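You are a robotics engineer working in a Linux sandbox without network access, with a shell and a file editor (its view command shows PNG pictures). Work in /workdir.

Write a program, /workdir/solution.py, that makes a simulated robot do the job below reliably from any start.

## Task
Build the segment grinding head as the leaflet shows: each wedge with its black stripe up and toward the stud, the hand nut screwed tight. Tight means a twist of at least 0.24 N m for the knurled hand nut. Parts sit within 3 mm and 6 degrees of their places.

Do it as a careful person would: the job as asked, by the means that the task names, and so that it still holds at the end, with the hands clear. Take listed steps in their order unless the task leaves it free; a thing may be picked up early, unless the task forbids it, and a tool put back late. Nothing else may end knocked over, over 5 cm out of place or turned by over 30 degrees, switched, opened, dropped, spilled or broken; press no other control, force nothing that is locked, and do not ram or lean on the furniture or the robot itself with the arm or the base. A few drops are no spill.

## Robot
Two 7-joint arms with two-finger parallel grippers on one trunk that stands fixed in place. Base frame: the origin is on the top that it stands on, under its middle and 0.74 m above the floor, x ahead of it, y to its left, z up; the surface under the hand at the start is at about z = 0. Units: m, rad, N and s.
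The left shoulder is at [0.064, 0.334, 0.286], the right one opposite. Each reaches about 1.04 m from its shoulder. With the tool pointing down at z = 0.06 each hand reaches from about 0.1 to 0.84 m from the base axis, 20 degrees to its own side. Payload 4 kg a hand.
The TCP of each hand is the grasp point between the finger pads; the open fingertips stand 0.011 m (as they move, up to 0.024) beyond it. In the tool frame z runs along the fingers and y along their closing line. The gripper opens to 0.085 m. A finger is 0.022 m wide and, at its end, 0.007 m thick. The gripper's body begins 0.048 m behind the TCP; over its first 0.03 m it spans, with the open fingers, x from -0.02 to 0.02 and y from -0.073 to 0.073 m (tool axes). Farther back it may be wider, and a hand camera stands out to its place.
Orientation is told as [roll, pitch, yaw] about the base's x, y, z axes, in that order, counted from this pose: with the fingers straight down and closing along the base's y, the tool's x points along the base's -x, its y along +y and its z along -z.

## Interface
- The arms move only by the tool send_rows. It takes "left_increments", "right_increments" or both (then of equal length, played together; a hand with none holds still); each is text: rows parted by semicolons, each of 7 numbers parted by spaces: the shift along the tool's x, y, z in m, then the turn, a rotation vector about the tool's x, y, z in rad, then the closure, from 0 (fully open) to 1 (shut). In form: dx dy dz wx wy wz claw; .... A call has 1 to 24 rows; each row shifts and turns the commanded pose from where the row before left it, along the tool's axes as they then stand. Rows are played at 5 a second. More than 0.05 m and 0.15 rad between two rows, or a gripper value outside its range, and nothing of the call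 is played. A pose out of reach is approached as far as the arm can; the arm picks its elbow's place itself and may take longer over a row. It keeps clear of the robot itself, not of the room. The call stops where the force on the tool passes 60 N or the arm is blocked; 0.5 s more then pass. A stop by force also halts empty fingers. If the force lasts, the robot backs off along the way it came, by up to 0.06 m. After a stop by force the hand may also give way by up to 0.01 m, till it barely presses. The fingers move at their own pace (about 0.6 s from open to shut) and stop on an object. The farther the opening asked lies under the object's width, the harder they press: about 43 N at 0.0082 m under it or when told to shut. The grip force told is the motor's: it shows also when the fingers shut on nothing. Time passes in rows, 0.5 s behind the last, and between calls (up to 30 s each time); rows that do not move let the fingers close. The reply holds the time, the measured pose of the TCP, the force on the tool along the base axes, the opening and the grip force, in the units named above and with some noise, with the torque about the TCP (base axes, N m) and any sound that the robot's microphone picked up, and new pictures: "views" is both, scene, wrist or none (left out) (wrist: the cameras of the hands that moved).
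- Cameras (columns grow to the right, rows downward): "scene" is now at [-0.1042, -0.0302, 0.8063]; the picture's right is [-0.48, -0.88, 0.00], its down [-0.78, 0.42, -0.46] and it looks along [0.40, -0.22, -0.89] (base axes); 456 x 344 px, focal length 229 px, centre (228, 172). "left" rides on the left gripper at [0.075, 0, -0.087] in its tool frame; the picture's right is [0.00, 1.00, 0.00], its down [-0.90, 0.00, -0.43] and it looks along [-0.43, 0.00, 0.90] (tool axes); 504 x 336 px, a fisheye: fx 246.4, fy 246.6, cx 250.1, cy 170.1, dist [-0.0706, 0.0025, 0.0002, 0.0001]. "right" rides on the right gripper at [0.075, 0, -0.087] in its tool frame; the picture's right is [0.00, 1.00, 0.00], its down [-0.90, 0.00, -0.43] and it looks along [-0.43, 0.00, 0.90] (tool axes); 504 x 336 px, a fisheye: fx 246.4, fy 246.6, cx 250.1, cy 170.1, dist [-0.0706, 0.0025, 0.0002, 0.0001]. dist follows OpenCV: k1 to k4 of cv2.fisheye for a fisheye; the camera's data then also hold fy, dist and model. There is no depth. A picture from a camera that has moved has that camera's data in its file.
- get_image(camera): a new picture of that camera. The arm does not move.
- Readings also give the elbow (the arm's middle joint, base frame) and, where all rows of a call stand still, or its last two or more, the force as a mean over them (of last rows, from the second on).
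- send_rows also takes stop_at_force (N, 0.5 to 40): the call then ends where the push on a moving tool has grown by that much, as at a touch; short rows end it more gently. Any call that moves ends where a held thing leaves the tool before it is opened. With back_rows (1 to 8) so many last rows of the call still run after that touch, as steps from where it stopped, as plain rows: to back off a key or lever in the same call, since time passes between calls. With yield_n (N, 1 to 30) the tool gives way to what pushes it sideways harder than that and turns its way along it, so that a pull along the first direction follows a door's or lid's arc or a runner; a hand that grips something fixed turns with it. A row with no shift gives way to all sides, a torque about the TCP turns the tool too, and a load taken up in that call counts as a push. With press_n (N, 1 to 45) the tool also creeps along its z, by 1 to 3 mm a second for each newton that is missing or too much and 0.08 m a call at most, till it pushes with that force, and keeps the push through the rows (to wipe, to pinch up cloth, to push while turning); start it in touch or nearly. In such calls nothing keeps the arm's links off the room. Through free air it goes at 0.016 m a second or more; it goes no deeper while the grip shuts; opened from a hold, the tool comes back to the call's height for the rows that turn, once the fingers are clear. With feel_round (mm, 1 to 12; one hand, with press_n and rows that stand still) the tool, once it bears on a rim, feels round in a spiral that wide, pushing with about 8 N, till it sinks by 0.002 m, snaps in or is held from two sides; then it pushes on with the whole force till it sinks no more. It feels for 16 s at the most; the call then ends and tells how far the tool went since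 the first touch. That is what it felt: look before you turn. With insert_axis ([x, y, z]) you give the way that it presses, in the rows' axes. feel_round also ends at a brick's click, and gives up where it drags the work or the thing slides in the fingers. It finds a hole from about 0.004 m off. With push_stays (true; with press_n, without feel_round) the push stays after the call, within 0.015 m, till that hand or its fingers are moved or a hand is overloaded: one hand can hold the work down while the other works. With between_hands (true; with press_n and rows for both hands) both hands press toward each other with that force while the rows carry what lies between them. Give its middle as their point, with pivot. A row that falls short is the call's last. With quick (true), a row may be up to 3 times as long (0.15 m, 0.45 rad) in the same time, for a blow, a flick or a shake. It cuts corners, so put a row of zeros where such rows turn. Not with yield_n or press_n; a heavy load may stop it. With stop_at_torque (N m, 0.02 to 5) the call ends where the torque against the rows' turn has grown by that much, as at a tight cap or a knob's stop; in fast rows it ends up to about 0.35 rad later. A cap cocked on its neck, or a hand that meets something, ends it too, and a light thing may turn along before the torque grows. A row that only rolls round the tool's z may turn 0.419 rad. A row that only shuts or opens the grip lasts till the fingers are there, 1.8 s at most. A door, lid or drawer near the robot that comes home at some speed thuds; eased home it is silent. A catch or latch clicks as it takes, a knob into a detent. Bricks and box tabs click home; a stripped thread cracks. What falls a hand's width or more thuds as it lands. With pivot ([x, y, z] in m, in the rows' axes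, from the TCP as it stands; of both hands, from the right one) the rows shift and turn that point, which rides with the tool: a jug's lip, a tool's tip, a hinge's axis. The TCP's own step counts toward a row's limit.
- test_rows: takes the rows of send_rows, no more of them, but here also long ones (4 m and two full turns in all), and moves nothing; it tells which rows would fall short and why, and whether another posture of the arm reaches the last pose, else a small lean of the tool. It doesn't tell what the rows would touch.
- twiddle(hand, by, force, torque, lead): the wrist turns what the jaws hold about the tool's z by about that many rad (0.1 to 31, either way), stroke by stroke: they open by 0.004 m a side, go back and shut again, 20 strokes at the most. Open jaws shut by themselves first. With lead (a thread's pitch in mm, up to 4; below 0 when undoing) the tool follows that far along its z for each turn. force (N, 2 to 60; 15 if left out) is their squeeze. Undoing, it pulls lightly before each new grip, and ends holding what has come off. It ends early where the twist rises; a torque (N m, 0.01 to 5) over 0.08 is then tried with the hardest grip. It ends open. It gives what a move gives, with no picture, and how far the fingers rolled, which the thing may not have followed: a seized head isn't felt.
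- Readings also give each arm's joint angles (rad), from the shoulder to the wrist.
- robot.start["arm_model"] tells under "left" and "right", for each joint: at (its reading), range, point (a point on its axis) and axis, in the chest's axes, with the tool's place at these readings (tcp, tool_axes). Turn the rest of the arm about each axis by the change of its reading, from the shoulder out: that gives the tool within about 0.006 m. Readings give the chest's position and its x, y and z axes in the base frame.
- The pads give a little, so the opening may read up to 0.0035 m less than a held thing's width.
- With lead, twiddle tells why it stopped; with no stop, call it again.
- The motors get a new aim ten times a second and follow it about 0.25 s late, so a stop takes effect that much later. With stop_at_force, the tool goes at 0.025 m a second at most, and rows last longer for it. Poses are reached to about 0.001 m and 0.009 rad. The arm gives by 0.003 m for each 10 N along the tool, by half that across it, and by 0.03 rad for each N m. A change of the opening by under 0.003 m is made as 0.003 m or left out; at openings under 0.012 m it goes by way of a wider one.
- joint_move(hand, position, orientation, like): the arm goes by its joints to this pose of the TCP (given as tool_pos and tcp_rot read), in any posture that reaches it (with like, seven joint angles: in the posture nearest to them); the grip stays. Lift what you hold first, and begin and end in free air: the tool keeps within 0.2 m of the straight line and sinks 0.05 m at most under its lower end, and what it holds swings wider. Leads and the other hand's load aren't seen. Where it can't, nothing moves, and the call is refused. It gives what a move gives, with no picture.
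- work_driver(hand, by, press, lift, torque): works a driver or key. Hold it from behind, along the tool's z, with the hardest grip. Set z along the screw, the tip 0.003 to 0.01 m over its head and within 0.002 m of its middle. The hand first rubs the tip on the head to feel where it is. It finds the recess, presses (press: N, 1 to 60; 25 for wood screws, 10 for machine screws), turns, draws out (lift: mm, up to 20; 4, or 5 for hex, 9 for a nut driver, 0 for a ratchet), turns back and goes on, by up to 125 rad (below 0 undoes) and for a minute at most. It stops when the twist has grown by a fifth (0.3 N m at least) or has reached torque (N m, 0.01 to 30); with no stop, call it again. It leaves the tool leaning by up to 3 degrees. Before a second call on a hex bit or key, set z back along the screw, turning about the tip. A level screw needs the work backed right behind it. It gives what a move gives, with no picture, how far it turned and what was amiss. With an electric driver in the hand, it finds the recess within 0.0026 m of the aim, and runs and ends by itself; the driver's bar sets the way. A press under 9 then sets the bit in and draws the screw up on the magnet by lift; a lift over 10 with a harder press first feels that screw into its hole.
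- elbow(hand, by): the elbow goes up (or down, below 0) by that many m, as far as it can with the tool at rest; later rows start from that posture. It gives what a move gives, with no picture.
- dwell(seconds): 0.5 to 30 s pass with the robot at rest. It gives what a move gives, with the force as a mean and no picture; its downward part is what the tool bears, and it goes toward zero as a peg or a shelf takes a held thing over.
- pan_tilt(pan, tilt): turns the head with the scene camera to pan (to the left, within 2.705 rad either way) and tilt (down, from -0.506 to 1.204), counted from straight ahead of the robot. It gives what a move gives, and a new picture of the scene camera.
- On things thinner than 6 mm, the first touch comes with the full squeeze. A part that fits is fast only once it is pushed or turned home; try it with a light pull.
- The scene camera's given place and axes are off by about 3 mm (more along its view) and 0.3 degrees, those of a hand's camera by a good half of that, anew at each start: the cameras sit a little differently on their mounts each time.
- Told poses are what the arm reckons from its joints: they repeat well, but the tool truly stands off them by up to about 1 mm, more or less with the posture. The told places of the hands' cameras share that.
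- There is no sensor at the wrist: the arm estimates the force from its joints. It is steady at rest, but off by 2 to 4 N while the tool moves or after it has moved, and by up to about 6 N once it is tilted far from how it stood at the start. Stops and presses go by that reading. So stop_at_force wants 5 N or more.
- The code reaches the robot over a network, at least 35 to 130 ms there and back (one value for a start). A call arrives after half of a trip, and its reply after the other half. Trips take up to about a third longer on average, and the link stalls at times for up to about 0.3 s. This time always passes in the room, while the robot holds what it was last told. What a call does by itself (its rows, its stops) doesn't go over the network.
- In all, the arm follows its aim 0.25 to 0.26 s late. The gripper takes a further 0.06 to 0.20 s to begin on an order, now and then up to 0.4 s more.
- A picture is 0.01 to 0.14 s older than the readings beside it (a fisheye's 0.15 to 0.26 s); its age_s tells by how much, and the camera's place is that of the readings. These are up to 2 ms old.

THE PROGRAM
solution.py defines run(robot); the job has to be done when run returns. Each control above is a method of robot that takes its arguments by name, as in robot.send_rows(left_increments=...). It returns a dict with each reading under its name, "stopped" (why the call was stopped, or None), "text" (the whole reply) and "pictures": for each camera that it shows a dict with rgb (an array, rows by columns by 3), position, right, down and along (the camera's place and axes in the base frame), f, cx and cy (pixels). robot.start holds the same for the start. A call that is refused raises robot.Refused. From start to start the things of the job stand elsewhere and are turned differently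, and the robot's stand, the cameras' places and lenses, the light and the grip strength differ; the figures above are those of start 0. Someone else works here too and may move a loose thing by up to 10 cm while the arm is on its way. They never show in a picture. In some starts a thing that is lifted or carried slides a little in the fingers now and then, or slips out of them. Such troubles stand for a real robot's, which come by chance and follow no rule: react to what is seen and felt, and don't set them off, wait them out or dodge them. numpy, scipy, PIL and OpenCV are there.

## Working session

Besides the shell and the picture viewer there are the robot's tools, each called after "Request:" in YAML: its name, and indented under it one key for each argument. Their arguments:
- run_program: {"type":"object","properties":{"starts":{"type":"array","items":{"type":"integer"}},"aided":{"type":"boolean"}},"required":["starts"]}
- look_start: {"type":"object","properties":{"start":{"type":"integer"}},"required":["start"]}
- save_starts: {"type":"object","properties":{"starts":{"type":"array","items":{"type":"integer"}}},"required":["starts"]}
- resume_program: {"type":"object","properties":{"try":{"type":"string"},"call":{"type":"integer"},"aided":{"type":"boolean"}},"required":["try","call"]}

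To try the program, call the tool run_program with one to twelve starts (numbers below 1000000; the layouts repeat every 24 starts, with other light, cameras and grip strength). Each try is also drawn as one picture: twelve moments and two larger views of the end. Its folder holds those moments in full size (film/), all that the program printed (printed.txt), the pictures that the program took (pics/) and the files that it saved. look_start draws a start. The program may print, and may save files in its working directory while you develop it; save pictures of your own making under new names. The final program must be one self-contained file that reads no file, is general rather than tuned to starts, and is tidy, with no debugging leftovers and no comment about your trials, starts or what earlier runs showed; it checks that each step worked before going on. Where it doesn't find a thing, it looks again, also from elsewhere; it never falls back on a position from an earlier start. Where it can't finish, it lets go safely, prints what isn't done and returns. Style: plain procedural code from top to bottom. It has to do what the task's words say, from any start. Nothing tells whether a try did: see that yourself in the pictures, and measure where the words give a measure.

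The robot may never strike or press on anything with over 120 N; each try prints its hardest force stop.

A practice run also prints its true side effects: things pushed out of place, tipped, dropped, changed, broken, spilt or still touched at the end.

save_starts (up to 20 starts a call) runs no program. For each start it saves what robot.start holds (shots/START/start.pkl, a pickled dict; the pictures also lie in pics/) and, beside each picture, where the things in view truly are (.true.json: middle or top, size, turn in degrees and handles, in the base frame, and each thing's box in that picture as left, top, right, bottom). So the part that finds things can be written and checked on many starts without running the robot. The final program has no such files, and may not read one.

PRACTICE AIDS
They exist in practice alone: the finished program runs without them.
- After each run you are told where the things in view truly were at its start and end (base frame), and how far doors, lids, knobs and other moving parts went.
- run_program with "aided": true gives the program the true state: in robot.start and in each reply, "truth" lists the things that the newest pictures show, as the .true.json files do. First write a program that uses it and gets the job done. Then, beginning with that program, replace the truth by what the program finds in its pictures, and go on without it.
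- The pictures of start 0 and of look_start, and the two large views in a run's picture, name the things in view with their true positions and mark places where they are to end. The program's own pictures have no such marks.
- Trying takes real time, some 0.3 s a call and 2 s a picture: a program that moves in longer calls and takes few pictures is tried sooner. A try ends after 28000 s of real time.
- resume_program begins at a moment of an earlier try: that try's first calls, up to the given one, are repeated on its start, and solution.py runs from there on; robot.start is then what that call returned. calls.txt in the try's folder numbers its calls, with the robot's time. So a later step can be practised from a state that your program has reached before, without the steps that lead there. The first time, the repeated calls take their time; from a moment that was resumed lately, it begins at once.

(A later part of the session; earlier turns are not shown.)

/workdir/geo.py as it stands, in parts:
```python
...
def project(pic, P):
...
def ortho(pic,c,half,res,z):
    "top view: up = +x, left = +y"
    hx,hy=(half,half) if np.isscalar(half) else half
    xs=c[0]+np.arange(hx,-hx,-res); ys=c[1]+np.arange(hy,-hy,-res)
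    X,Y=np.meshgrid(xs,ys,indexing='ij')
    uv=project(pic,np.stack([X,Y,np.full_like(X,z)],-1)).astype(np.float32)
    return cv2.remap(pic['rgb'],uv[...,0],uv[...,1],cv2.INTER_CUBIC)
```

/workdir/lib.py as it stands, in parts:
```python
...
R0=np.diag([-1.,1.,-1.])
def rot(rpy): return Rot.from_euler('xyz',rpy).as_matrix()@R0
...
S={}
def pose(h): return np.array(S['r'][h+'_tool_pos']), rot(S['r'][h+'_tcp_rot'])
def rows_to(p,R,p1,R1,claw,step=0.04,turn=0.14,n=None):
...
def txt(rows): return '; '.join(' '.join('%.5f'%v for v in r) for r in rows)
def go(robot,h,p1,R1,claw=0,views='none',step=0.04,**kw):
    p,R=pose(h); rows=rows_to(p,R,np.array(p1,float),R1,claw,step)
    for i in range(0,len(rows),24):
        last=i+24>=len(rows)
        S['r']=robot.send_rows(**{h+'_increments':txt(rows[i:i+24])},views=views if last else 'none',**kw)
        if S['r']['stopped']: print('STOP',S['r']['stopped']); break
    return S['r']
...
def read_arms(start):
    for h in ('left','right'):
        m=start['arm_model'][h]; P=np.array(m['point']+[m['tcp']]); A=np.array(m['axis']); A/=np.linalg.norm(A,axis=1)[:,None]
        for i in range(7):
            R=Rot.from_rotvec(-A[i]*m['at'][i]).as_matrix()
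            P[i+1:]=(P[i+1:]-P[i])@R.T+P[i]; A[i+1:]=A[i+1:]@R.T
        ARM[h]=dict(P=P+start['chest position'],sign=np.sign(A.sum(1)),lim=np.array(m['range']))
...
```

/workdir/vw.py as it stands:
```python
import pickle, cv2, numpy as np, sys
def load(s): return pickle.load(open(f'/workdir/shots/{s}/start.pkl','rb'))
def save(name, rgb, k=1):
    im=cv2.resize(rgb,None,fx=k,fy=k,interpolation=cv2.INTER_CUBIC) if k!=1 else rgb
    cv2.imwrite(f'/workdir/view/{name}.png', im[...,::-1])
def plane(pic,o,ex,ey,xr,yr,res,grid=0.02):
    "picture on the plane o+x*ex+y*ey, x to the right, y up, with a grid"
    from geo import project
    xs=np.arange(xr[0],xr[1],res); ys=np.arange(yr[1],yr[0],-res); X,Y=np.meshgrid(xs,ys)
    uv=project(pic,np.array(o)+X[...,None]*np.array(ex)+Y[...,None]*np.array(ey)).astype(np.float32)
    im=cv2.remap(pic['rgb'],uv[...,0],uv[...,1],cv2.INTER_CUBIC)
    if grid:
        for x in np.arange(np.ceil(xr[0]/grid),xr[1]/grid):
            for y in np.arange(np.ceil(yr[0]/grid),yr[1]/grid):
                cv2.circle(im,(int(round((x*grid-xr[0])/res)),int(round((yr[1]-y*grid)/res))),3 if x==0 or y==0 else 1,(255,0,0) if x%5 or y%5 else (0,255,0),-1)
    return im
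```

View /workdir/view/a.png

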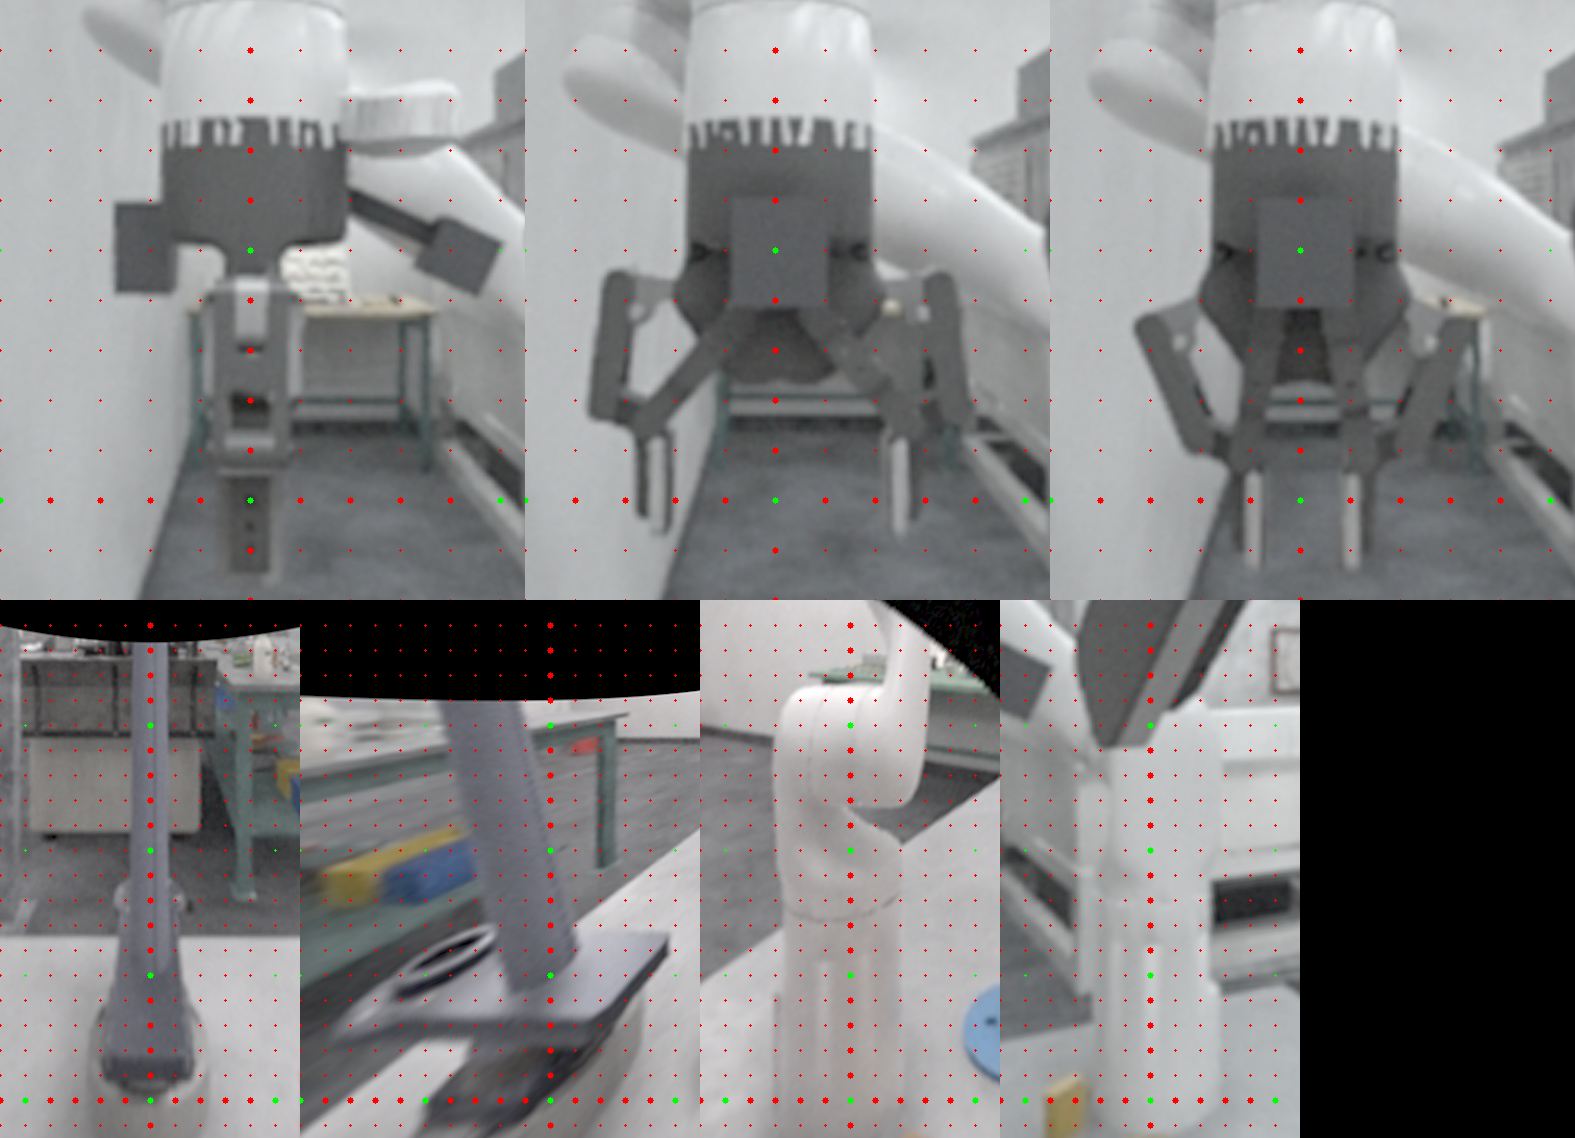

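```bash
cd /workdir; cat > fithead.py <<'E'
from vw import *; from geo import *
from scipy.optimize import least_squares
np.set_printoptions(precision=4,suppress=True,linewidth=200)
P=pickle.load(open('runs/007_start6/ex2.pkl','rb'))['head']+pickle.load(open('runs/005_start6/ex1.pkl','rb'))[8:11]
for p in P[:14:3]:
    t,R=p['pose']; print(R.T@(p['position']-t), R.T@p['along'], R.T@p['right'],p['age_s'])
def model(g):
    ro,rm,ri,hs,hw,rp,rh,RR=g; pts=[];nr=[]
    def line(a,b,n):
        a=np.array(a);b=np.array(b);d=(b-a)/np.linalg.norm(b-a)
        for t in np.linspace(.15,.85,n): pts.append(a+t*(b-a)); nr.append([d[1],-d[0]])
    line((ro,-hs),(ro,hs),8); line((ri,-hw),(ri,hw),5)
    for s in (1,-1):
        line((ro,s*hs),(rm,s*hs),3); line((rm,s*hs),(rm,s*hw),2); line((rm,s*hw),(ri,s*hw),3)
    pts=np.array(pts);nr=np.array(nr);A=[];B=[]
    for k in range(6):
        c,s=np.cos(k*np.pi/3),np.sin(k*np.pi/3);M=np.array([[c,s],[-s,c]]);A.append(pts@M);B.append(nr@M)
    for cx,r,n in ((rp,rh,12),(-rp,rh,12),(0,RR,48)):
        a=np.arange(n)*2*np.pi/n;d=np.stack([np.cos(a),np.sin(a)],1);A.append(d*r+[cx,0]);B.append(d)
    return np.vstack(A),np.vstack(B)
def cam(p,d):
    R=np.stack([p['right'],p['down'],p['along']],1); q=dict(p); q['position']=p['position']+R@d[:3]; R=R@Rot.from_rotvec(d[3:]).as_matrix()
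    q['right'],q['down'],q['along']=R.T; return q
def world(x,e=None):
    A,B=model(x[4:12]); c,s=np.cos(x[3]),np.sin(x[3]);M=np.array([[c,s],[-s,c]])
    return np.c_[A@M+x[:2],np.full(len(A),x[2])],np.c_[B@M,np.zeros(len(A))]
x=np.r_[0.246,0.0758,0.047,np.pi/2,.085,.0655,.05,.026,.016,.033,.0055,.097,np.zeros(6)]
G=[cv2.GaussianBlur(np.log(p['rgb'].astype(np.float32).mean(2)+15),(0,0),0.6) for p in P]
for it,w in enumerate((4,3,2,1.5,1.5,1.2)):
    X,N=world(x); obs=[]
    for p,g in zip(P,G):
        c=cam(p,x[12:]); uv=project(c,X); T=np.cross(N,[0,0,1]); t=project(c,X+1e-4*T)-uv; t/=np.linalg.norm(t,axis=1)[:,None]; n=np.c_[t[:,1],-t[:,0]]
        s=np.arange(-w-.5,w+.6,.25); m=(uv[:,None]+s[None,:,None]*n[:,None]).astype(np.float32)
        pr=cv2.remap(g,m[...,0],m[...,1],cv2.INTER_CUBIC); d=np.abs(pr[:,2:]-pr[:,:-2])*2; k=d.argmax(1); ok=(k>0)&(k<d.shape[1]-1)&(d.max(1)>0.03)&(uv[:,1]>4)&(uv[:,1]<300)&(pr.min(1)>np.log(45))
        k=np.clip(k,1,d.shape[1]-2); i=np.arange(len(k)); a,b,c_=d[i,k-1],d[i,k],d[i,k+1]; off=s[k+1]+.25*.5*(a-c_)/(a-2*b+c_-1e-9)
        obs.append((ok,uv+off[:,None]*n,n))
    def res(x,flat=True):
        X,N=world(x); r=[((project(cam(p,x[12:]),X[ok])-q[ok])*n[ok]).sum(1) for p,(ok,q,n) in zip(P,obs)]
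        return np.concatenate(r+[x[12:15]/0.003,x[15:]/0.005]) if flat else r
    x=least_squares(res,x,loss='cauchy',f_scale=0.4,x_scale=1e-3).x
    print(x*1000, np.median(np.abs(res(x))))
for p,(ok,q,n) in zip(P,obs):
    def r1(d):
        y=x.copy(); y[[0,1,2,3]]+=d; X,N=world(y); return ((project(cam(p,x[12:]),X[ok])-q[ok])*n[ok]).sum(1)
    s=least_squares(r1,np.zeros(4),loss='cauchy',f_scale=0.3,x_scale=1e-3); print(ok.sum(),(s.x*1000).round(2),np.median(np.abs(s.fun)).round(2))
pickle.dump(x,open('view/x.pkl','wb'))
E
python3 fithead.py
```

```text
[ 0.0754 -0.0002 -0.0866] [-0.4299  0.0014  0.9029] [-0.0002  1.     -0.0016] 0.232
[ 0.0748  0.0003 -0.0867] [-0.4309 -0.0005  0.9024] [-0.0006  1.      0.0003] 0.232
[ 0.0751  0.0003 -0.0866] [-0.4313 -0.0002  0.9022] [-0.0013  1.     -0.0005] 0.218
[ 0.0747  0.0006 -0.0868] [-0.4303 -0.0001  0.9028] [-0.0009  1.0001 -0.0003] 0.229
[ 0.0758  0.0006 -0.0863] [-0.4304 -0.0001  0.9027] [-0.0014  1.     -0.0007] 0.221
[ 245.1678   75.0455   55.4563 1568.403    81.5344   63.3846   48.3446   25.3183   15.4577   32.2447    4.8617   93.9731   -0.5914    0.0535   -4.0826   -1.8657    2.7099   -3.7331] 0.4277082839694704
[ 245.1007   75.0852   55.6369 1569.2815   81.5614   63.2929   48.3013   25.3766   15.4015   32.1651    5.0447   93.7877   -0.556     0.004    -4.2315   -2.095     2.8903   -4.4848] 0.3877114677918049
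[ 245.1305   75.0844   55.6895 1569.2762   81.5741   63.3362   48.3443   25.3694   15.4018   32.1409    5.0395   93.7866   -0.4529    0.1938   -4.3026   -1.4856    2.3681   -4.5191] 0.38901660939000837
[ 245.1244   75.0767   55.6994 1569.457    81.5511   63.3184   48.349    25.3314   15.3926   32.2216    4.9397   93.7701   -0.4886    0.1954   -4.315    -1.531     2.5913   -4.5174] 0.3846940154546666
[ 245.1183   75.0748   55.7162 1569.1449   81.5568   63.3173   48.3496   25.3431   15.3851   32.2095    4.9479   93.7677   -0.494     0.1759   -4.3218   -1.6008    2.6092   -4.324 ] 0.391151121908519
[ 245.144    75.0773   55.675  1569.1553   81.5535   63.3925   48.3671   25.2781   15.3951   32.1528    4.8587   93.748    -0.5357    0.2036   -4.3057   -1.4728    2.6905   -4.2684] 0.37724427638027924
216 [0.05 0.14 0.47 1.02] 0.23
185 [ 0.63 -0.41 -0.44  2.14] 0.3
186 [-0.12  0.41  0.24  9.08] 0.35
179 [ 0.07 -0.04 -0.03 -1.89] 0.31
193 [-0.06 -0.24 -0.06  1.54] 0.31
186 [ 0.02  0.01 -0.12 -1.51] 0.37
201 [-0.07  0.16 -0.04 -1.24] 0.35
204 [ 0.37 -0.07 -0.47 -2.2 ] 0.3
204 [ 0.06 -0.05 -0.16 -0.52] 0.3
186 [-0.47 -0.05 -0.05 -0.5 ] 0.33
199 [-0.37  0.56 -1.28 -5.36] 0.25
171 [ 0.29 -0.23  0.42 -2.68] 0.39
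226 [ 0.28 -0.18 -0.52 -1.16] 0.31
213 [ 0.35  0.02 -0.72  0.28] 0.26
195 [-0.37  0.08 -0.97 -0.36] 0.31
190 [-0.08  0.02  1.11  1.26] 0.23
182 [-0.35 -0.03 -0.05  0.72] 0.23
```

```bash
cd /workdir; cat >> fithead.py <<'E'
ims=[]
for i in (0,2,8,12):
    c=cam(P[i],x[12:]); im=ortho(c,x[:2],0.1,0.00022,x[2]); X,N=world(x)
    for p in X: cv2.circle(im,(int(round((x[1]+.1-p[1])/.00022)),int(round((x[0]+.1-p[0])/.00022))),1,(255,0,0),-1)
    ims.append(im[150:760])
save('a',np.vstack([np.hstack(ims[:2]),np.hstack(ims[2:])]))
E
python3 fithead.py >/dev/null
```

```text
(no output)
```

View /workdir/view/a.png

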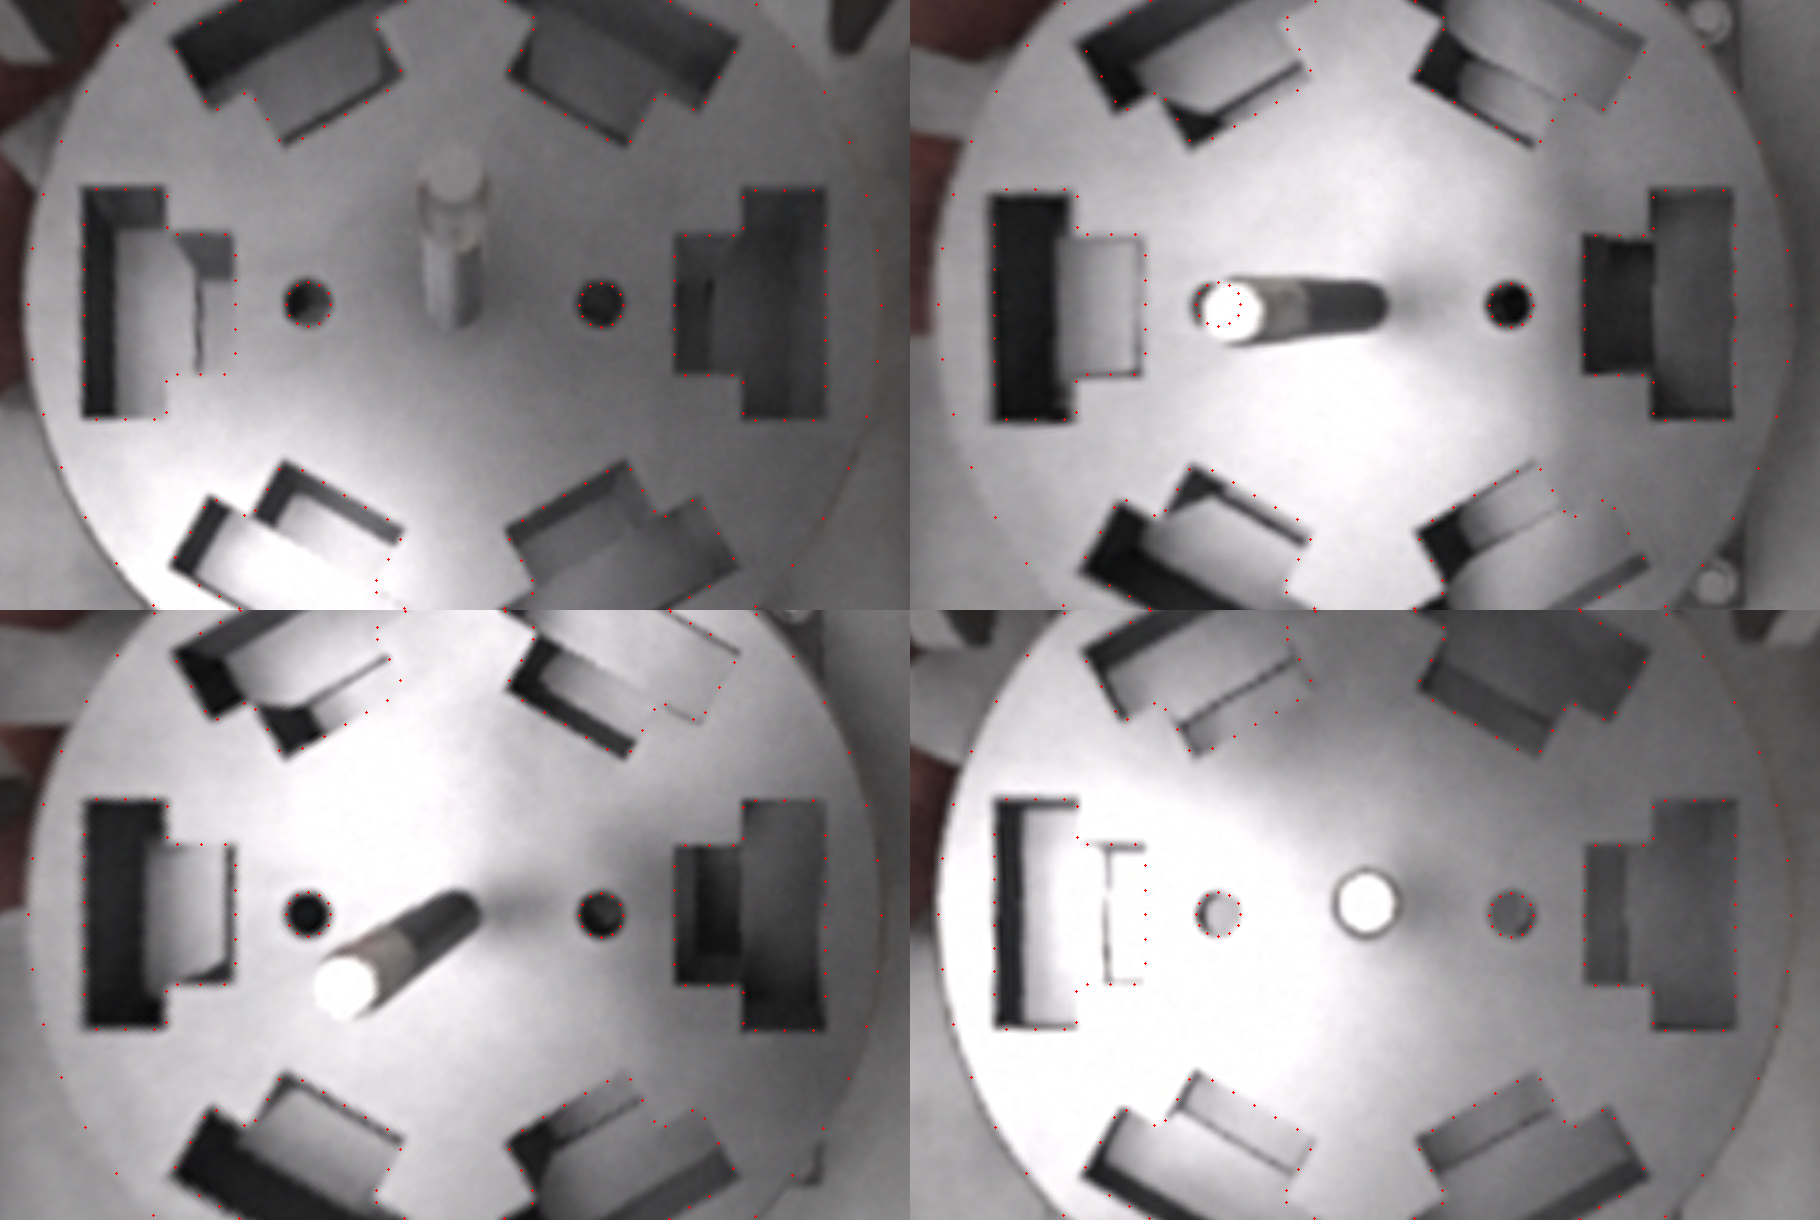

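```bash
cd /workdir; cat > solution.py <<'E'
import sys; sys.path.insert(0,'/workdir')
from lib import *
np.set_printoptions(precision=2,suppress=True,linewidth=200)
def run(robot):
    S['r']=robot.start; out={}; read_arms(robot.start); h='right'
    go(robot,'left',[0.3,0.55,0.3],rot([0,0,0.5]))
    go(robot,h,[0.245,0.0,0.2],rot([0,0,0]),1)
    p0,R=pose(h); cmd=p0.copy()
    def rep(tag):
        r=S['r']; print(tag,r['clock'],'pos',(np.array(r[h+'_tool_pos'])-p0)*1000,'cmd',(cmd-p0)*1000,np.array(r[h+'_tcp_rot'])*1000,r[h+'_ft_force'],r[h+'_gripper_width'],r['stopped'])
    def inc(d,n=1,claw=1,z=0,**kw):
        nonlocal cmd
        d=np.array(d)/1000; cmd=cmd+d
        S['r']=robot.send_rows(right_increments=txt([[*(R0.T@d/n),0,0,0,claw]]*n+[[0,0,0,0,0,0,claw]]*z),**kw); rep('inc')
    rep('start')
    for i in range(2): S['r']=robot.dwell(seconds=0.5); rep('dwell')
    inc([0,0,0]); inc([0,0,0])
    for i in range(4): inc([0.3,0,0])
    for i in range(4): inc([-0.3,0,0])
    for i in range(3): inc([0,0.3,0])
    for i in range(3): inc([0,-0.3,0])
    inc([0,0,-30]); S['r']=robot.dwell(seconds=0.5); rep('dwell')
    for i in range(4): inc([0,0,-5])
    inc([0,0,20]); inc([0,0,-20],4); inc([0,0,20]); inc([0,0,-20],4,stop_at_force=8)
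    inc([0,0,-45],2)
    for i in range(2):
        inc([0,0,-40],8,stop_at_force=6); print(S['r'][h+'_tool_pos']); S['r']=robot.dwell(seconds=0.5); rep('dwell'); print(S['r'][h+'_tool_pos']); inc([0,0,10])
    print(S['r']['text'][:100])
    go(robot,h,[0.245,0.0,0.2],rot([0,0,0]),1); go(robot,h,[0.36,-0.0,0.2],rot([0,0,-0.5]),1); go(robot,h,[0.36,-0.0,0.04],rot([0,0,-0.5]),1)
    inc([0,0,-40],8,stop_at_force=6); print(S['r']['text']); S['r']=robot.dwell(seconds=0.5); rep('dwell'); print(S['r'][h+'_tool_pos']); inc([0,0,40])
    for c in (0.9,0.8,0.7,0.6,0.4,0.2,0.22,0.25): inc([0,0,0],claw=c); print(c)
E
```

```text
(no output)
```

Request:
run_program:
  starts: [6]

```text
start 6: the program ran to its end; ended at 53 s after 51 calls; force stops 0; side effects: none; picture: runs/008_start6/film.png
truly, at the start (base frame, m): grinding segment middle [0.334, 0.188, 0.043], turned 37.0 degrees; brass wedge middle [0.113, -0.216, 0.02], turned -112.0 degrees; grinding segment middle [0.262, 0.194, 0.043], turned 49.0 degrees; brass wedge middle [0.357, -0.231, 0.02], turned 3.0 degrees; grinding segment middle [0.284, 0.375, 0.043], turned 108.0 degrees; brass wedge middle [0.114, 0.026, 0.02], turned 37.0 degrees; grinding segment middle [0.009, 0.217, 0.043], turned -143.0 degrees; brass wedge middle [0.137, -0.31, 0.02], turned -64.0 degrees; grinding segment middle [0.383, 0.402, 0.043], turned 93.0 degrees; brass wedge middle [0.374, 0.106, 0.02], turned -53.0 degrees; grinding segment middle [0.083, 0.11, 0.043], turned -97.0 degrees; brass wedge middle [0.394, 0.177, 0.02], turned 29.0 degrees; drive pin middle [0.204, -0.162, 0.029], turned -175.0 degrees; drive pin middle [0.263, -0.157, 0.029], turned -175.0 degrees; nylon sleeve middle [0.081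, -0.117, 0.007], turned -113.0 degrees; clamp disc middle [0.164, 0.455, 0.013], turned -160.0 degrees
truly, at the end (base frame, m): grinding segment middle [0.334, 0.188, 0.043], turned 37.0 degrees; brass wedge middle [0.113, -0.216, 0.02], turned -112.0 degrees; grinding segment middle [0.262, 0.194, 0.043], turned 49.0 degrees; brass wedge middle [0.357, -0.231, 0.02], turned 3.0 degrees; grinding segment middle [0.284, 0.375, 0.043], turned 108.0 degrees; brass wedge middle [0.114, 0.026, 0.02], turned 37.0 degrees; grinding segment middle [0.009, 0.217, 0.043], turned -143.0 degrees; brass wedge middle [0.137, -0.31, 0.02], turned -64.0 degrees; grinding segment middle [0.383, 0.402, 0.043], turned 93.0 degrees; brass wedge middle [0.374, 0.106, 0.02], turned -53.0 degrees; grinding segment middle [0.083, 0.11, 0.043], turned -97.0 degrees; brass wedge middle [0.394, 0.177, 0.02], turned 29.0 degrees; drive pin middle [0.204, -0.162, 0.029], turned -175.0 degrees; drive pin middle [0.263, -0.157, 0.029], turned -175.0 degrees; nylon sleeve middle [0.081, -0.117, 0.007], turned -113.0 degrees; clamp disc middle [0.164, 0.455, 0.013], turned -160.0 degrees
.2] 0.0 None
clock: 35.5
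left_tool_pos: [0.2996, 0.5504, 0.2994]
left_tcp_rot: [0.002, -0.002, 0.503]
left_ft_for
inc 42.7 pos [ 116.6    0.6 -175.4] cmd [   0.   -0. -195.] [   0.    2. -497.] [0.4, 0.1, 2.1] 0.0 stopped in row 5 (right hand): the force on the tool changed by as much as was asked; the commanded pose now lies on the row's line, as far along as the tool got
clock: 42.7
left_tool_pos: [0.2996, 0.5503, 0.2994]
left_tcp_rot: [0.002, -0.002, 0.503]
left_ft_force: [-0.5, -0.7, 0.9]
left_moment: [0.1, -0.18, -0.12]
left_gripper_width: 0.0851
left_gripper_force: 0.0
left_joint angles: [1.279, -0.738, 1.23, 1.85, 0.691, 1.583, 2.496]
left_elbow: [-0.0109, 0.6002, 0.601]
right_tool_pos: [0.3606, 0.0007, 0.024]
right_tcp_rot: [0.0, 0.002, -0.497]
right_ft_force: [0.4, 0.1, 2.1]
right_moment: [-0.01, 0.18, 0.13]
right_gripper_width: 0.0
right_gripper_force: 34.6
right_joint angles: [0.867, 0.728, 0.058, 1.855, -0.077, 0.564, 1.885]
right_elbow: [0.2449, -0.1199, 0.5999]
right joints allow a turn about the tool's z of: [5.934, -2.269]
chest position: [0.0001, 0.0, 0.2858]
chest axes: [[1.0, 0.0, 0.0], [0.0, 1.0, 0.0], [0.0, 0.0, 1.0]]
head pan, tilt: [0.182, 1.155]
stopped in row 5 (right hand): the force on the tool changed by as much as was asked; the commanded pose now lies on the row's line, as far along as the tool got
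dwell 43.8 pos [ 116.7    0.7 -175.4] cmd [   0.   -0. -195.] [   0.    2. -497.] [0.6, 0.2, 1.4] 0.0 None
[0.3607, 0.0008, 0.024]
inc 44.7 pos [ 116.7    0.6 -134.8] cmd [   0.   -0. -155.] [   2.    2. -497.] [-0.2, 0.9, -0.8] 0.0 None
inc 46.1 pos [ 116.7    0.4 -135.2] cmd [   0.   -0. -155.] [   0.    2. -497.] [-0.3, 0.7, -0.7] 0.008 None
0.9
inc 47.1 pos [ 116.7    0.4 -135.2] cmd [   0.   -0. -155.] [   0.    2. -497.] [-0.2, 0.7, -0.7] 0.0166 None
0.8
inc 48.1 pos [ 116.7    0.4 -135.2] cmd [   0.   -0. -155.] [   0.    2. -497.] [-0.2, 0.8, -0.7] 0.0259 None
0.7
inc 49.0 pos [ 116.7    0.4 -135.2] cmd [   0.   -0. -155.] [   0.    2. -497.] [-0.3, 0.8, -0.7] 0.0339 None
0.6
inc 50.0 pos [ 116.7    0.4 -135.2] cmd [   0.   -0. -155.] [   0.    2. -497.] [-0.1, 0.7, -0.7] 0.0509 None
0.4
inc 51.2 pos [ 116.7    0.4 -135.2] cmd [   0.   -0. -155.] [   0.    2. -497.] [-0.2, 0.8, -0.7] 0.0678 None
0.2
inc 51.9 pos [ 116.7    0.4 -135.2] cmd [   0.   -0. -155.] [   0.    2. -497.] [-0.1, 0.8, -0.7] 0.0678 None
0.22
inc 53.2 pos [ 116.7    0.4 -135.2] cmd [   0.   -0. -155.] [   0.    2. -497.] [-0.2, 0.8, -0.8] 0.064 None
0.25
```

```bash
cd /workdir; grep -v -E "^(chest|head pan|left_|right_elbow)" runs/008_start6/printed.txt | cut -c1-200 | head -37
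```

```text
start 3.8 pos [0. 0. 0.] cmd [0. 0. 0.] [0. 2. 0.] [0.9, -0.6, 2.2] 0.0 None
dwell 4.9 pos [0.4 0.  0.3] cmd [0. 0. 0.] [ 0.  2. -2.] [0.9, -0.6, 2.1] 0.0 None
dwell 6.0 pos [0.4 0.  0.3] cmd [0. 0. 0.] [ 0.  2. -2.] [0.9, -0.6, 2.1] 0.0 None
inc 6.7 pos [0.4 0.  0.3] cmd [0. 0. 0.] [ 0.  2. -2.] [0.9, -0.6, 2.1] 0.0 None
inc 7.5 pos [0.4 0.  0.3] cmd [0. 0. 0.] [ 0.  2. -2.] [1.0, -0.6, 2.1] 0.0 None
inc 8.3 pos [0.4 0.  0.3] cmd [0.3 0.  0. ] [ 0.  2. -2.] [0.9, -0.6, 2.2] 0.0 None
inc 9.0 pos [1.6 0.2 0.3] cmd [0.6 0.  0. ] [ 0.  2. -2.] [0.8, -0.7, 1.8] 0.0 None
inc 9.8 pos [1.6 0.2 0.2] cmd [0.9 0.  0. ] [ 0.  2. -2.] [0.9, -0.7, 1.7] 0.0 None
inc 10.6 pos [1.6 0.2 0.3] cmd [1.2 0.  0. ] [ 0.  2. -2.] [0.8, -0.7, 1.7] 0.0 None
inc 11.3 pos [1.6 0.2 0.2] cmd [0.9 0.  0. ] [ 0.  2. -2.] [0.8, -0.7, 1.7] 0.0 None
inc 12.1 pos [1.6 0.2 0.3] cmd [0.6 0.  0. ] [ 0.  2. -2.] [0.8, -0.7, 1.7] 0.0 None
inc 12.8 pos [1.6 0.2 0.3] cmd [0.3 0.  0. ] [ 0.  2. -2.] [0.8, -0.7, 1.7] 0.0 None
inc 13.6 pos [0.5 0.1 0.2] cmd [0. 0. 0.] [0. 2. 0.] [0.7, -0.5, 1.8] 0.0 None
inc 14.4 pos [0.6 0.1 0.3] cmd [0.  0.3 0. ] [ 0.  2. -2.] [0.8, -0.4, 1.8] 0.0 None
inc 15.1 pos [0.6 0.1 0.2] cmd [0.  0.6 0. ] [ 0.  2. -2.] [0.9, -0.4, 1.8] 0.0 None
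inc 15.9 pos [0.3 1.1 0. ] cmd [0.  0.9 0. ] [0. 2. 0.] [0.9, -0.2, 1.9] 0.0 None
inc 16.7 pos [0.3 1.  0. ] cmd [0.  0.6 0. ] [ 0.  2. -2.] [0.9, -0.3, 1.9] 0.0 None
inc 17.4 pos [0.6 0.  0.3] cmd [0.  0.3 0. ] [ 0.  2. -2.] [1.0, 0.1, 1.9] 0.0 None
inc 18.3 pos [0.6 0.  0.3] cmd [ 0. -0.  0.] [ 0.  2. -2.] [1.0, 0.0, 1.9] 0.0 None
inc 19.1 pos [  0.6  -0.6 -30.2] cmd [  0.  -0. -30.] [-2.  4. -2.] [1.5, 1.2, 1.9] 0.0 None
dwell 20.1 pos [  0.2  -0.1 -29.5] cmd [  0.  -0. -30.] [ 0.  2. -2.] [1.6, 1.2, 1.8] 0.0 None
inc 20.9 pos [  0.6   0.1 -34.6] cmd [  0.  -0. -35.] [ 0.  4. -2.] [1.3, 1.0, 2.3] 0.0 None
inc 21.7 pos [  0.7   0.5 -39.6] cmd [  0.  -0. -40.] [ 0.  2. -2.] [1.4, 0.4, 1.5] 0.0 None
inc 22.4 pos [  1.1  -0.2 -44.6] cmd [  0.  -0. -45.] [ 0.  2. -2.] [0.4, 0.9, 1.6] 0.0 None
inc 23.2 pos [  0.5  -0.1 -49.7] cmd [  0.  -0. -50.] [ 0.  4. -2.] [0.7, 0.7, 1.6] 0.0 None
inc 23.9 pos [  0.4  -0.1 -28.8] cmd [  0.  -0. -30.] [ 2.  2. -2.] [0.7, 1.1, 1.3] 0.0 None
inc 25.3 pos [  0.8  -0.6 -49.9] cmd [  0.  -0. -50.] [-2.  4. -2.] [0.3, 0.4, 1.5] 0.0 None
inc 26.1 pos [  0.7  -0.3 -29.2] cmd [  0.  -0. -30.] [ 2.  2. -2.] [1.3, 0.1, -0.1] 0.0 None
inc 27.4 pos [  1.    0.1 -49.7] cmd [  0.  -0. -50.] [ 0.  4. -2.] [1.1, 1.3, 0.4] 0.0 None
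inc 28.4 pos [  0.4   0.2 -94.8] cmd [  0.  -0. -95.] [ 0.  4. -2.] [0.8, 1.1, 1.0] 0.0 None
inc 30.6 pos [   0.2    0.2 -125.1] cmd [   0.   -0. -135.] [-2.  4.  0.] [0.2, -0.1, 3.0] 0.0 stopped in row 8 (right hand): the force on the tool changed by as much as was asked; the commanded pose 
[0.2442, 0.0003, 0.0743]
dwell 31.6 pos [   0.4    0.4 -125.1] cmd [   0.   -0. -135.] [ 0.  2. -2.] [0.6, 0.4, 2.3] 0.0 None
[0.2444, 0.0005, 0.0743]
inc 32.4 pos [   0.9    0.3 -114.7] cmd [   0.   -0. -125.] [2. 2. 0.] [0.2, 1.6, 1.1] 0.0 None
inc 33.7 pos [   0.8    0.6 -125. ] cmd [   0.   -0. -165.] [ 0.  4. -2.] [-0.6, 0.4, 2.3] 0.0 stopped in row 4 (right hand): the force on the tool changed by as much as was asked; the commanded pose 
[0.2448, 0.0007, 0.0744]
```

```bash
cd /workdir
sed -i 's/G=\[cv2.GaussianBlur(np.log(p\[.rgb.\].astype(np.float32).mean(2)+15),(0,0),0.6) for p in P\]/G=[cv2.GaussianBlur(p["rgb"].astype(np.float32).mean(2)\/120,(0,0),0.6) for p in P]/; s/pr.min(1)>np.log(45)/pr.min(1)>0.2/; s/x\[15:\]\/0.005\])/x[15:]\/0.005,[(x[2]-.05)*1e5]])/; s/0.0758,0.047/0.0758,0.05/; s/.085,.0655,.05,.026,.016,.033,.0055,.097/.083,.064,.049,.026,.016,.033,.0055,.095/' fithead.py; python3 fithead.py | sed -n '11,30p'
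cat > col.py <<'E'
from vw import *; from geo import *; import json
def balance(pic):
    im=pic['rgb'].astype(np.float32); s=im.sum(2)+1; ch=im/s[...,None]
    ok=(s>150)&(im.max(2)<245); g=np.median(ch[ok],0)
    for _ in range(3):
        k=ok&(np.abs(ch-g).sum(2)<0.04); g=np.median(ch[k],0)
    return im/(3*g), np.median(s[k])/3, g
canvas=np.zeros((800,800,3),np.uint8); tiles=[]
for s in range(24):
    d=load(s)
    for c in ('scene','left','right'):
        p=d['pictures'][c]; im,lev,g=balance(p)
        im=cv2.GaussianBlur(im,(0,0),0.7); L=np.log(im+4); a=L[...,0]-L[...,1]; b=L[...,1]-L[...,2]
        m=(np.hypot(a,b)>0.12)&(im.max(2)>35)
        x=np.clip((a[m]+0.8)*400,0,799).astype(int); y=np.clip((1.3-b[m])*400,0,799).astype(int)
        canvas[y,x]=np.clip(im[m],0,255)
for v in np.arange(-.8,1.3,.2):
    cv2.putText(canvas,'%.1f'%v,(int((v+.8)*400),790),0,.4,(255,255,255)); cv2.putText(canvas,'%.1f'%v,(0,int((1.3-v)*400)),0,.4,(255,255,255))
save('a',canvas)
E
python3 col.py
```

```text
[ 245.1514   75.1314   55.6662 1569.2213   81.7667   63.1572   48.2232   25.5097   15.5402   32.1617    4.978    93.6189   -0.6367    0.0743   -4.3128   -1.8566    3.1703   -4.3419] 0.3243525879911301
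230 [0.03 0.14 0.62 0.53] 0.21
205 [ 0.53 -0.44 -0.3   1.03] 0.23
207 [-0.15  0.46  0.2   8.3 ] 0.22
224 [ 0.02 -0.04 -0.03 -0.34] 0.29
225 [-0.11 -0.19 -0.07 -0.83] 0.21
221 [ 0.1   0.04  0.02 -0.47] 0.27
226 [-0.05  0.2  -0.07 -0.74] 0.22
230 [ 0.34 -0.04 -0.26 -1.2 ] 0.23
236 [ 0.03 -0.06 -0.06 -0.07] 0.27
219 [-0.46 -0.1   0.08  1.05] 0.24
218 [-0.4   0.49 -1.29 -5.64] 0.23
220 [ 0.33 -0.29  0.61 -0.67] 0.26
222 [ 0.19 -0.18 -0.16  0.94] 0.24
225 [ 0.34  0.08 -0.79  0.56] 0.24
201 [-0.42  0.12 -1.05 -0.7 ] 0.31
194 [-0.08  0.05  0.94  0.84] 0.24
191 [-0.33  0.03 -0.11 -0.8 ] 0.24
```

View /workdir/view/a.png

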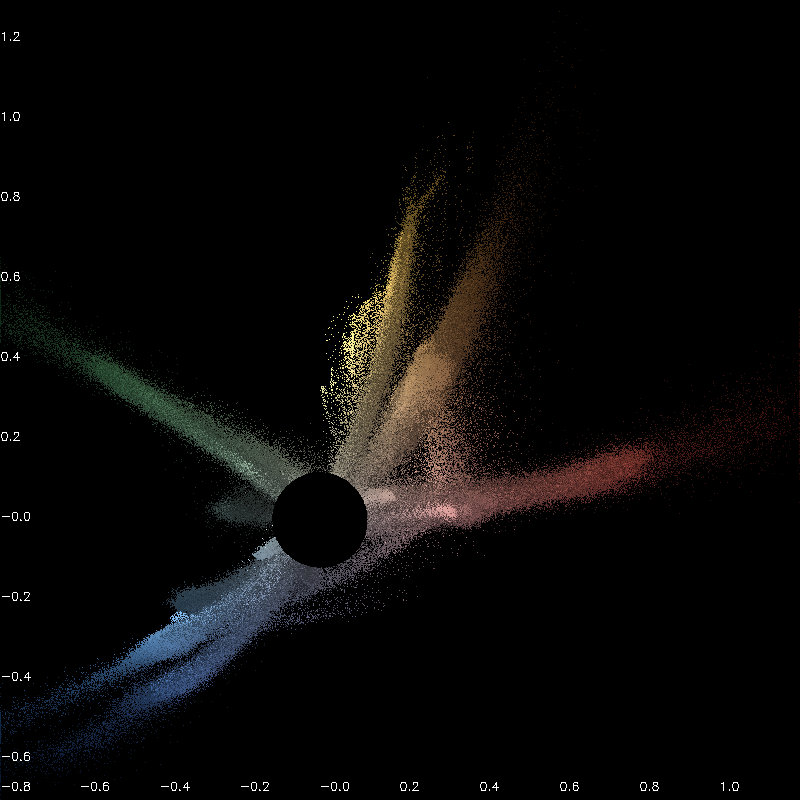

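```bash
cd /workdir; sed -i 's/np.full(len(A),x\[2\])/np.full(len(A),ZH+(x[2]-.05)*FREE)/; s/^def model(g):/import sys; ZH=float(sys.argv[1]); FREE=0\ndef model(g):/; s/^for p,(ok,q,n) in zip(P,obs):/FREE=1\nfor p,(ok,q,n) in zip(P,obs):/' fithead.py; python3 fithead.py 0.05 | sed -n '11,30p';  python3 fithead.py 0.053 | sed -n '11p'
```

```text
[ 245.2984   75.0155   50.     1570.8657   81.1608   62.6649   47.8496   25.2985   15.3846   31.8793    4.8718   92.8317   -0.6148   -2.5663    2.4233   -1.4993    2.9013   -5.7855] 0.3685974441794053
226 [-0.27  0.19  0.55  0.08] 0.22
213 [ 0.36 -0.47 -0.42  1.59] 0.27
212 [-0.2   0.47  0.13  7.71] 0.23
224 [ 0.03 -0.   -0.07 -0.59] 0.29
226 [-0.08 -0.19 -0.1  -1.35] 0.25
222 [ 0.07  0.05 -0.06 -0.47] 0.27
226 [-0.1   0.28 -0.21 -1.52] 0.24
226 [ 0.37  0.04 -0.3  -1.04] 0.23
235 [ 0.07 -0.01 -0.04 -0.58] 0.25
216 [-0.45  0.04 -0.06  0.74] 0.25
184 [-0.41 -0.84 -0.9  -4.82] 0.22
128 [0.23 1.06 0.5  0.44] 0.25
150 [-1.25 -0.08  0.03 -2.44] 0.21
190 [1.05 0.09 0.11 0.19] 0.2
202 [-0.06  0.02 -0.81 -2.55] 0.29
197 [-0.    0.05  0.69  0.88] 0.23
62 [-0.97 -0.11 -1.16 -5.05] 0.27
[ 245.2368   75.0689   50.     1569.784    81.2801   62.7912   47.946    25.3562   15.4236   31.9456    4.9081   93.0594   -0.6654   -1.4208   -0.7404   -2.5399    3.1277   -4.9065] 0.34450277486635394
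```

```bash
cd /workdir; python3 -c "
from vw import *; from geo import *; import json
ims=[]
for s in (0,2,5,6,10,13,14,18,20,21,22,15):
    d=load(s); p=d['pictures']['scene']
    c=[0.28,0.15] if d['head pan, tilt'][0]>0 else [0.28,-0.4]
    im=ortho(p,c,(0.42,0.6),0.0026,0.015)
    cv2.putText(im,str(s),(5,20),0,.7,(255,255,0),2); ims.append(im)
save('a',np.vstack([np.hstack(ims[i*4:i*4+4]) for i in range(3)]))
"
```

```text
(no output)
```

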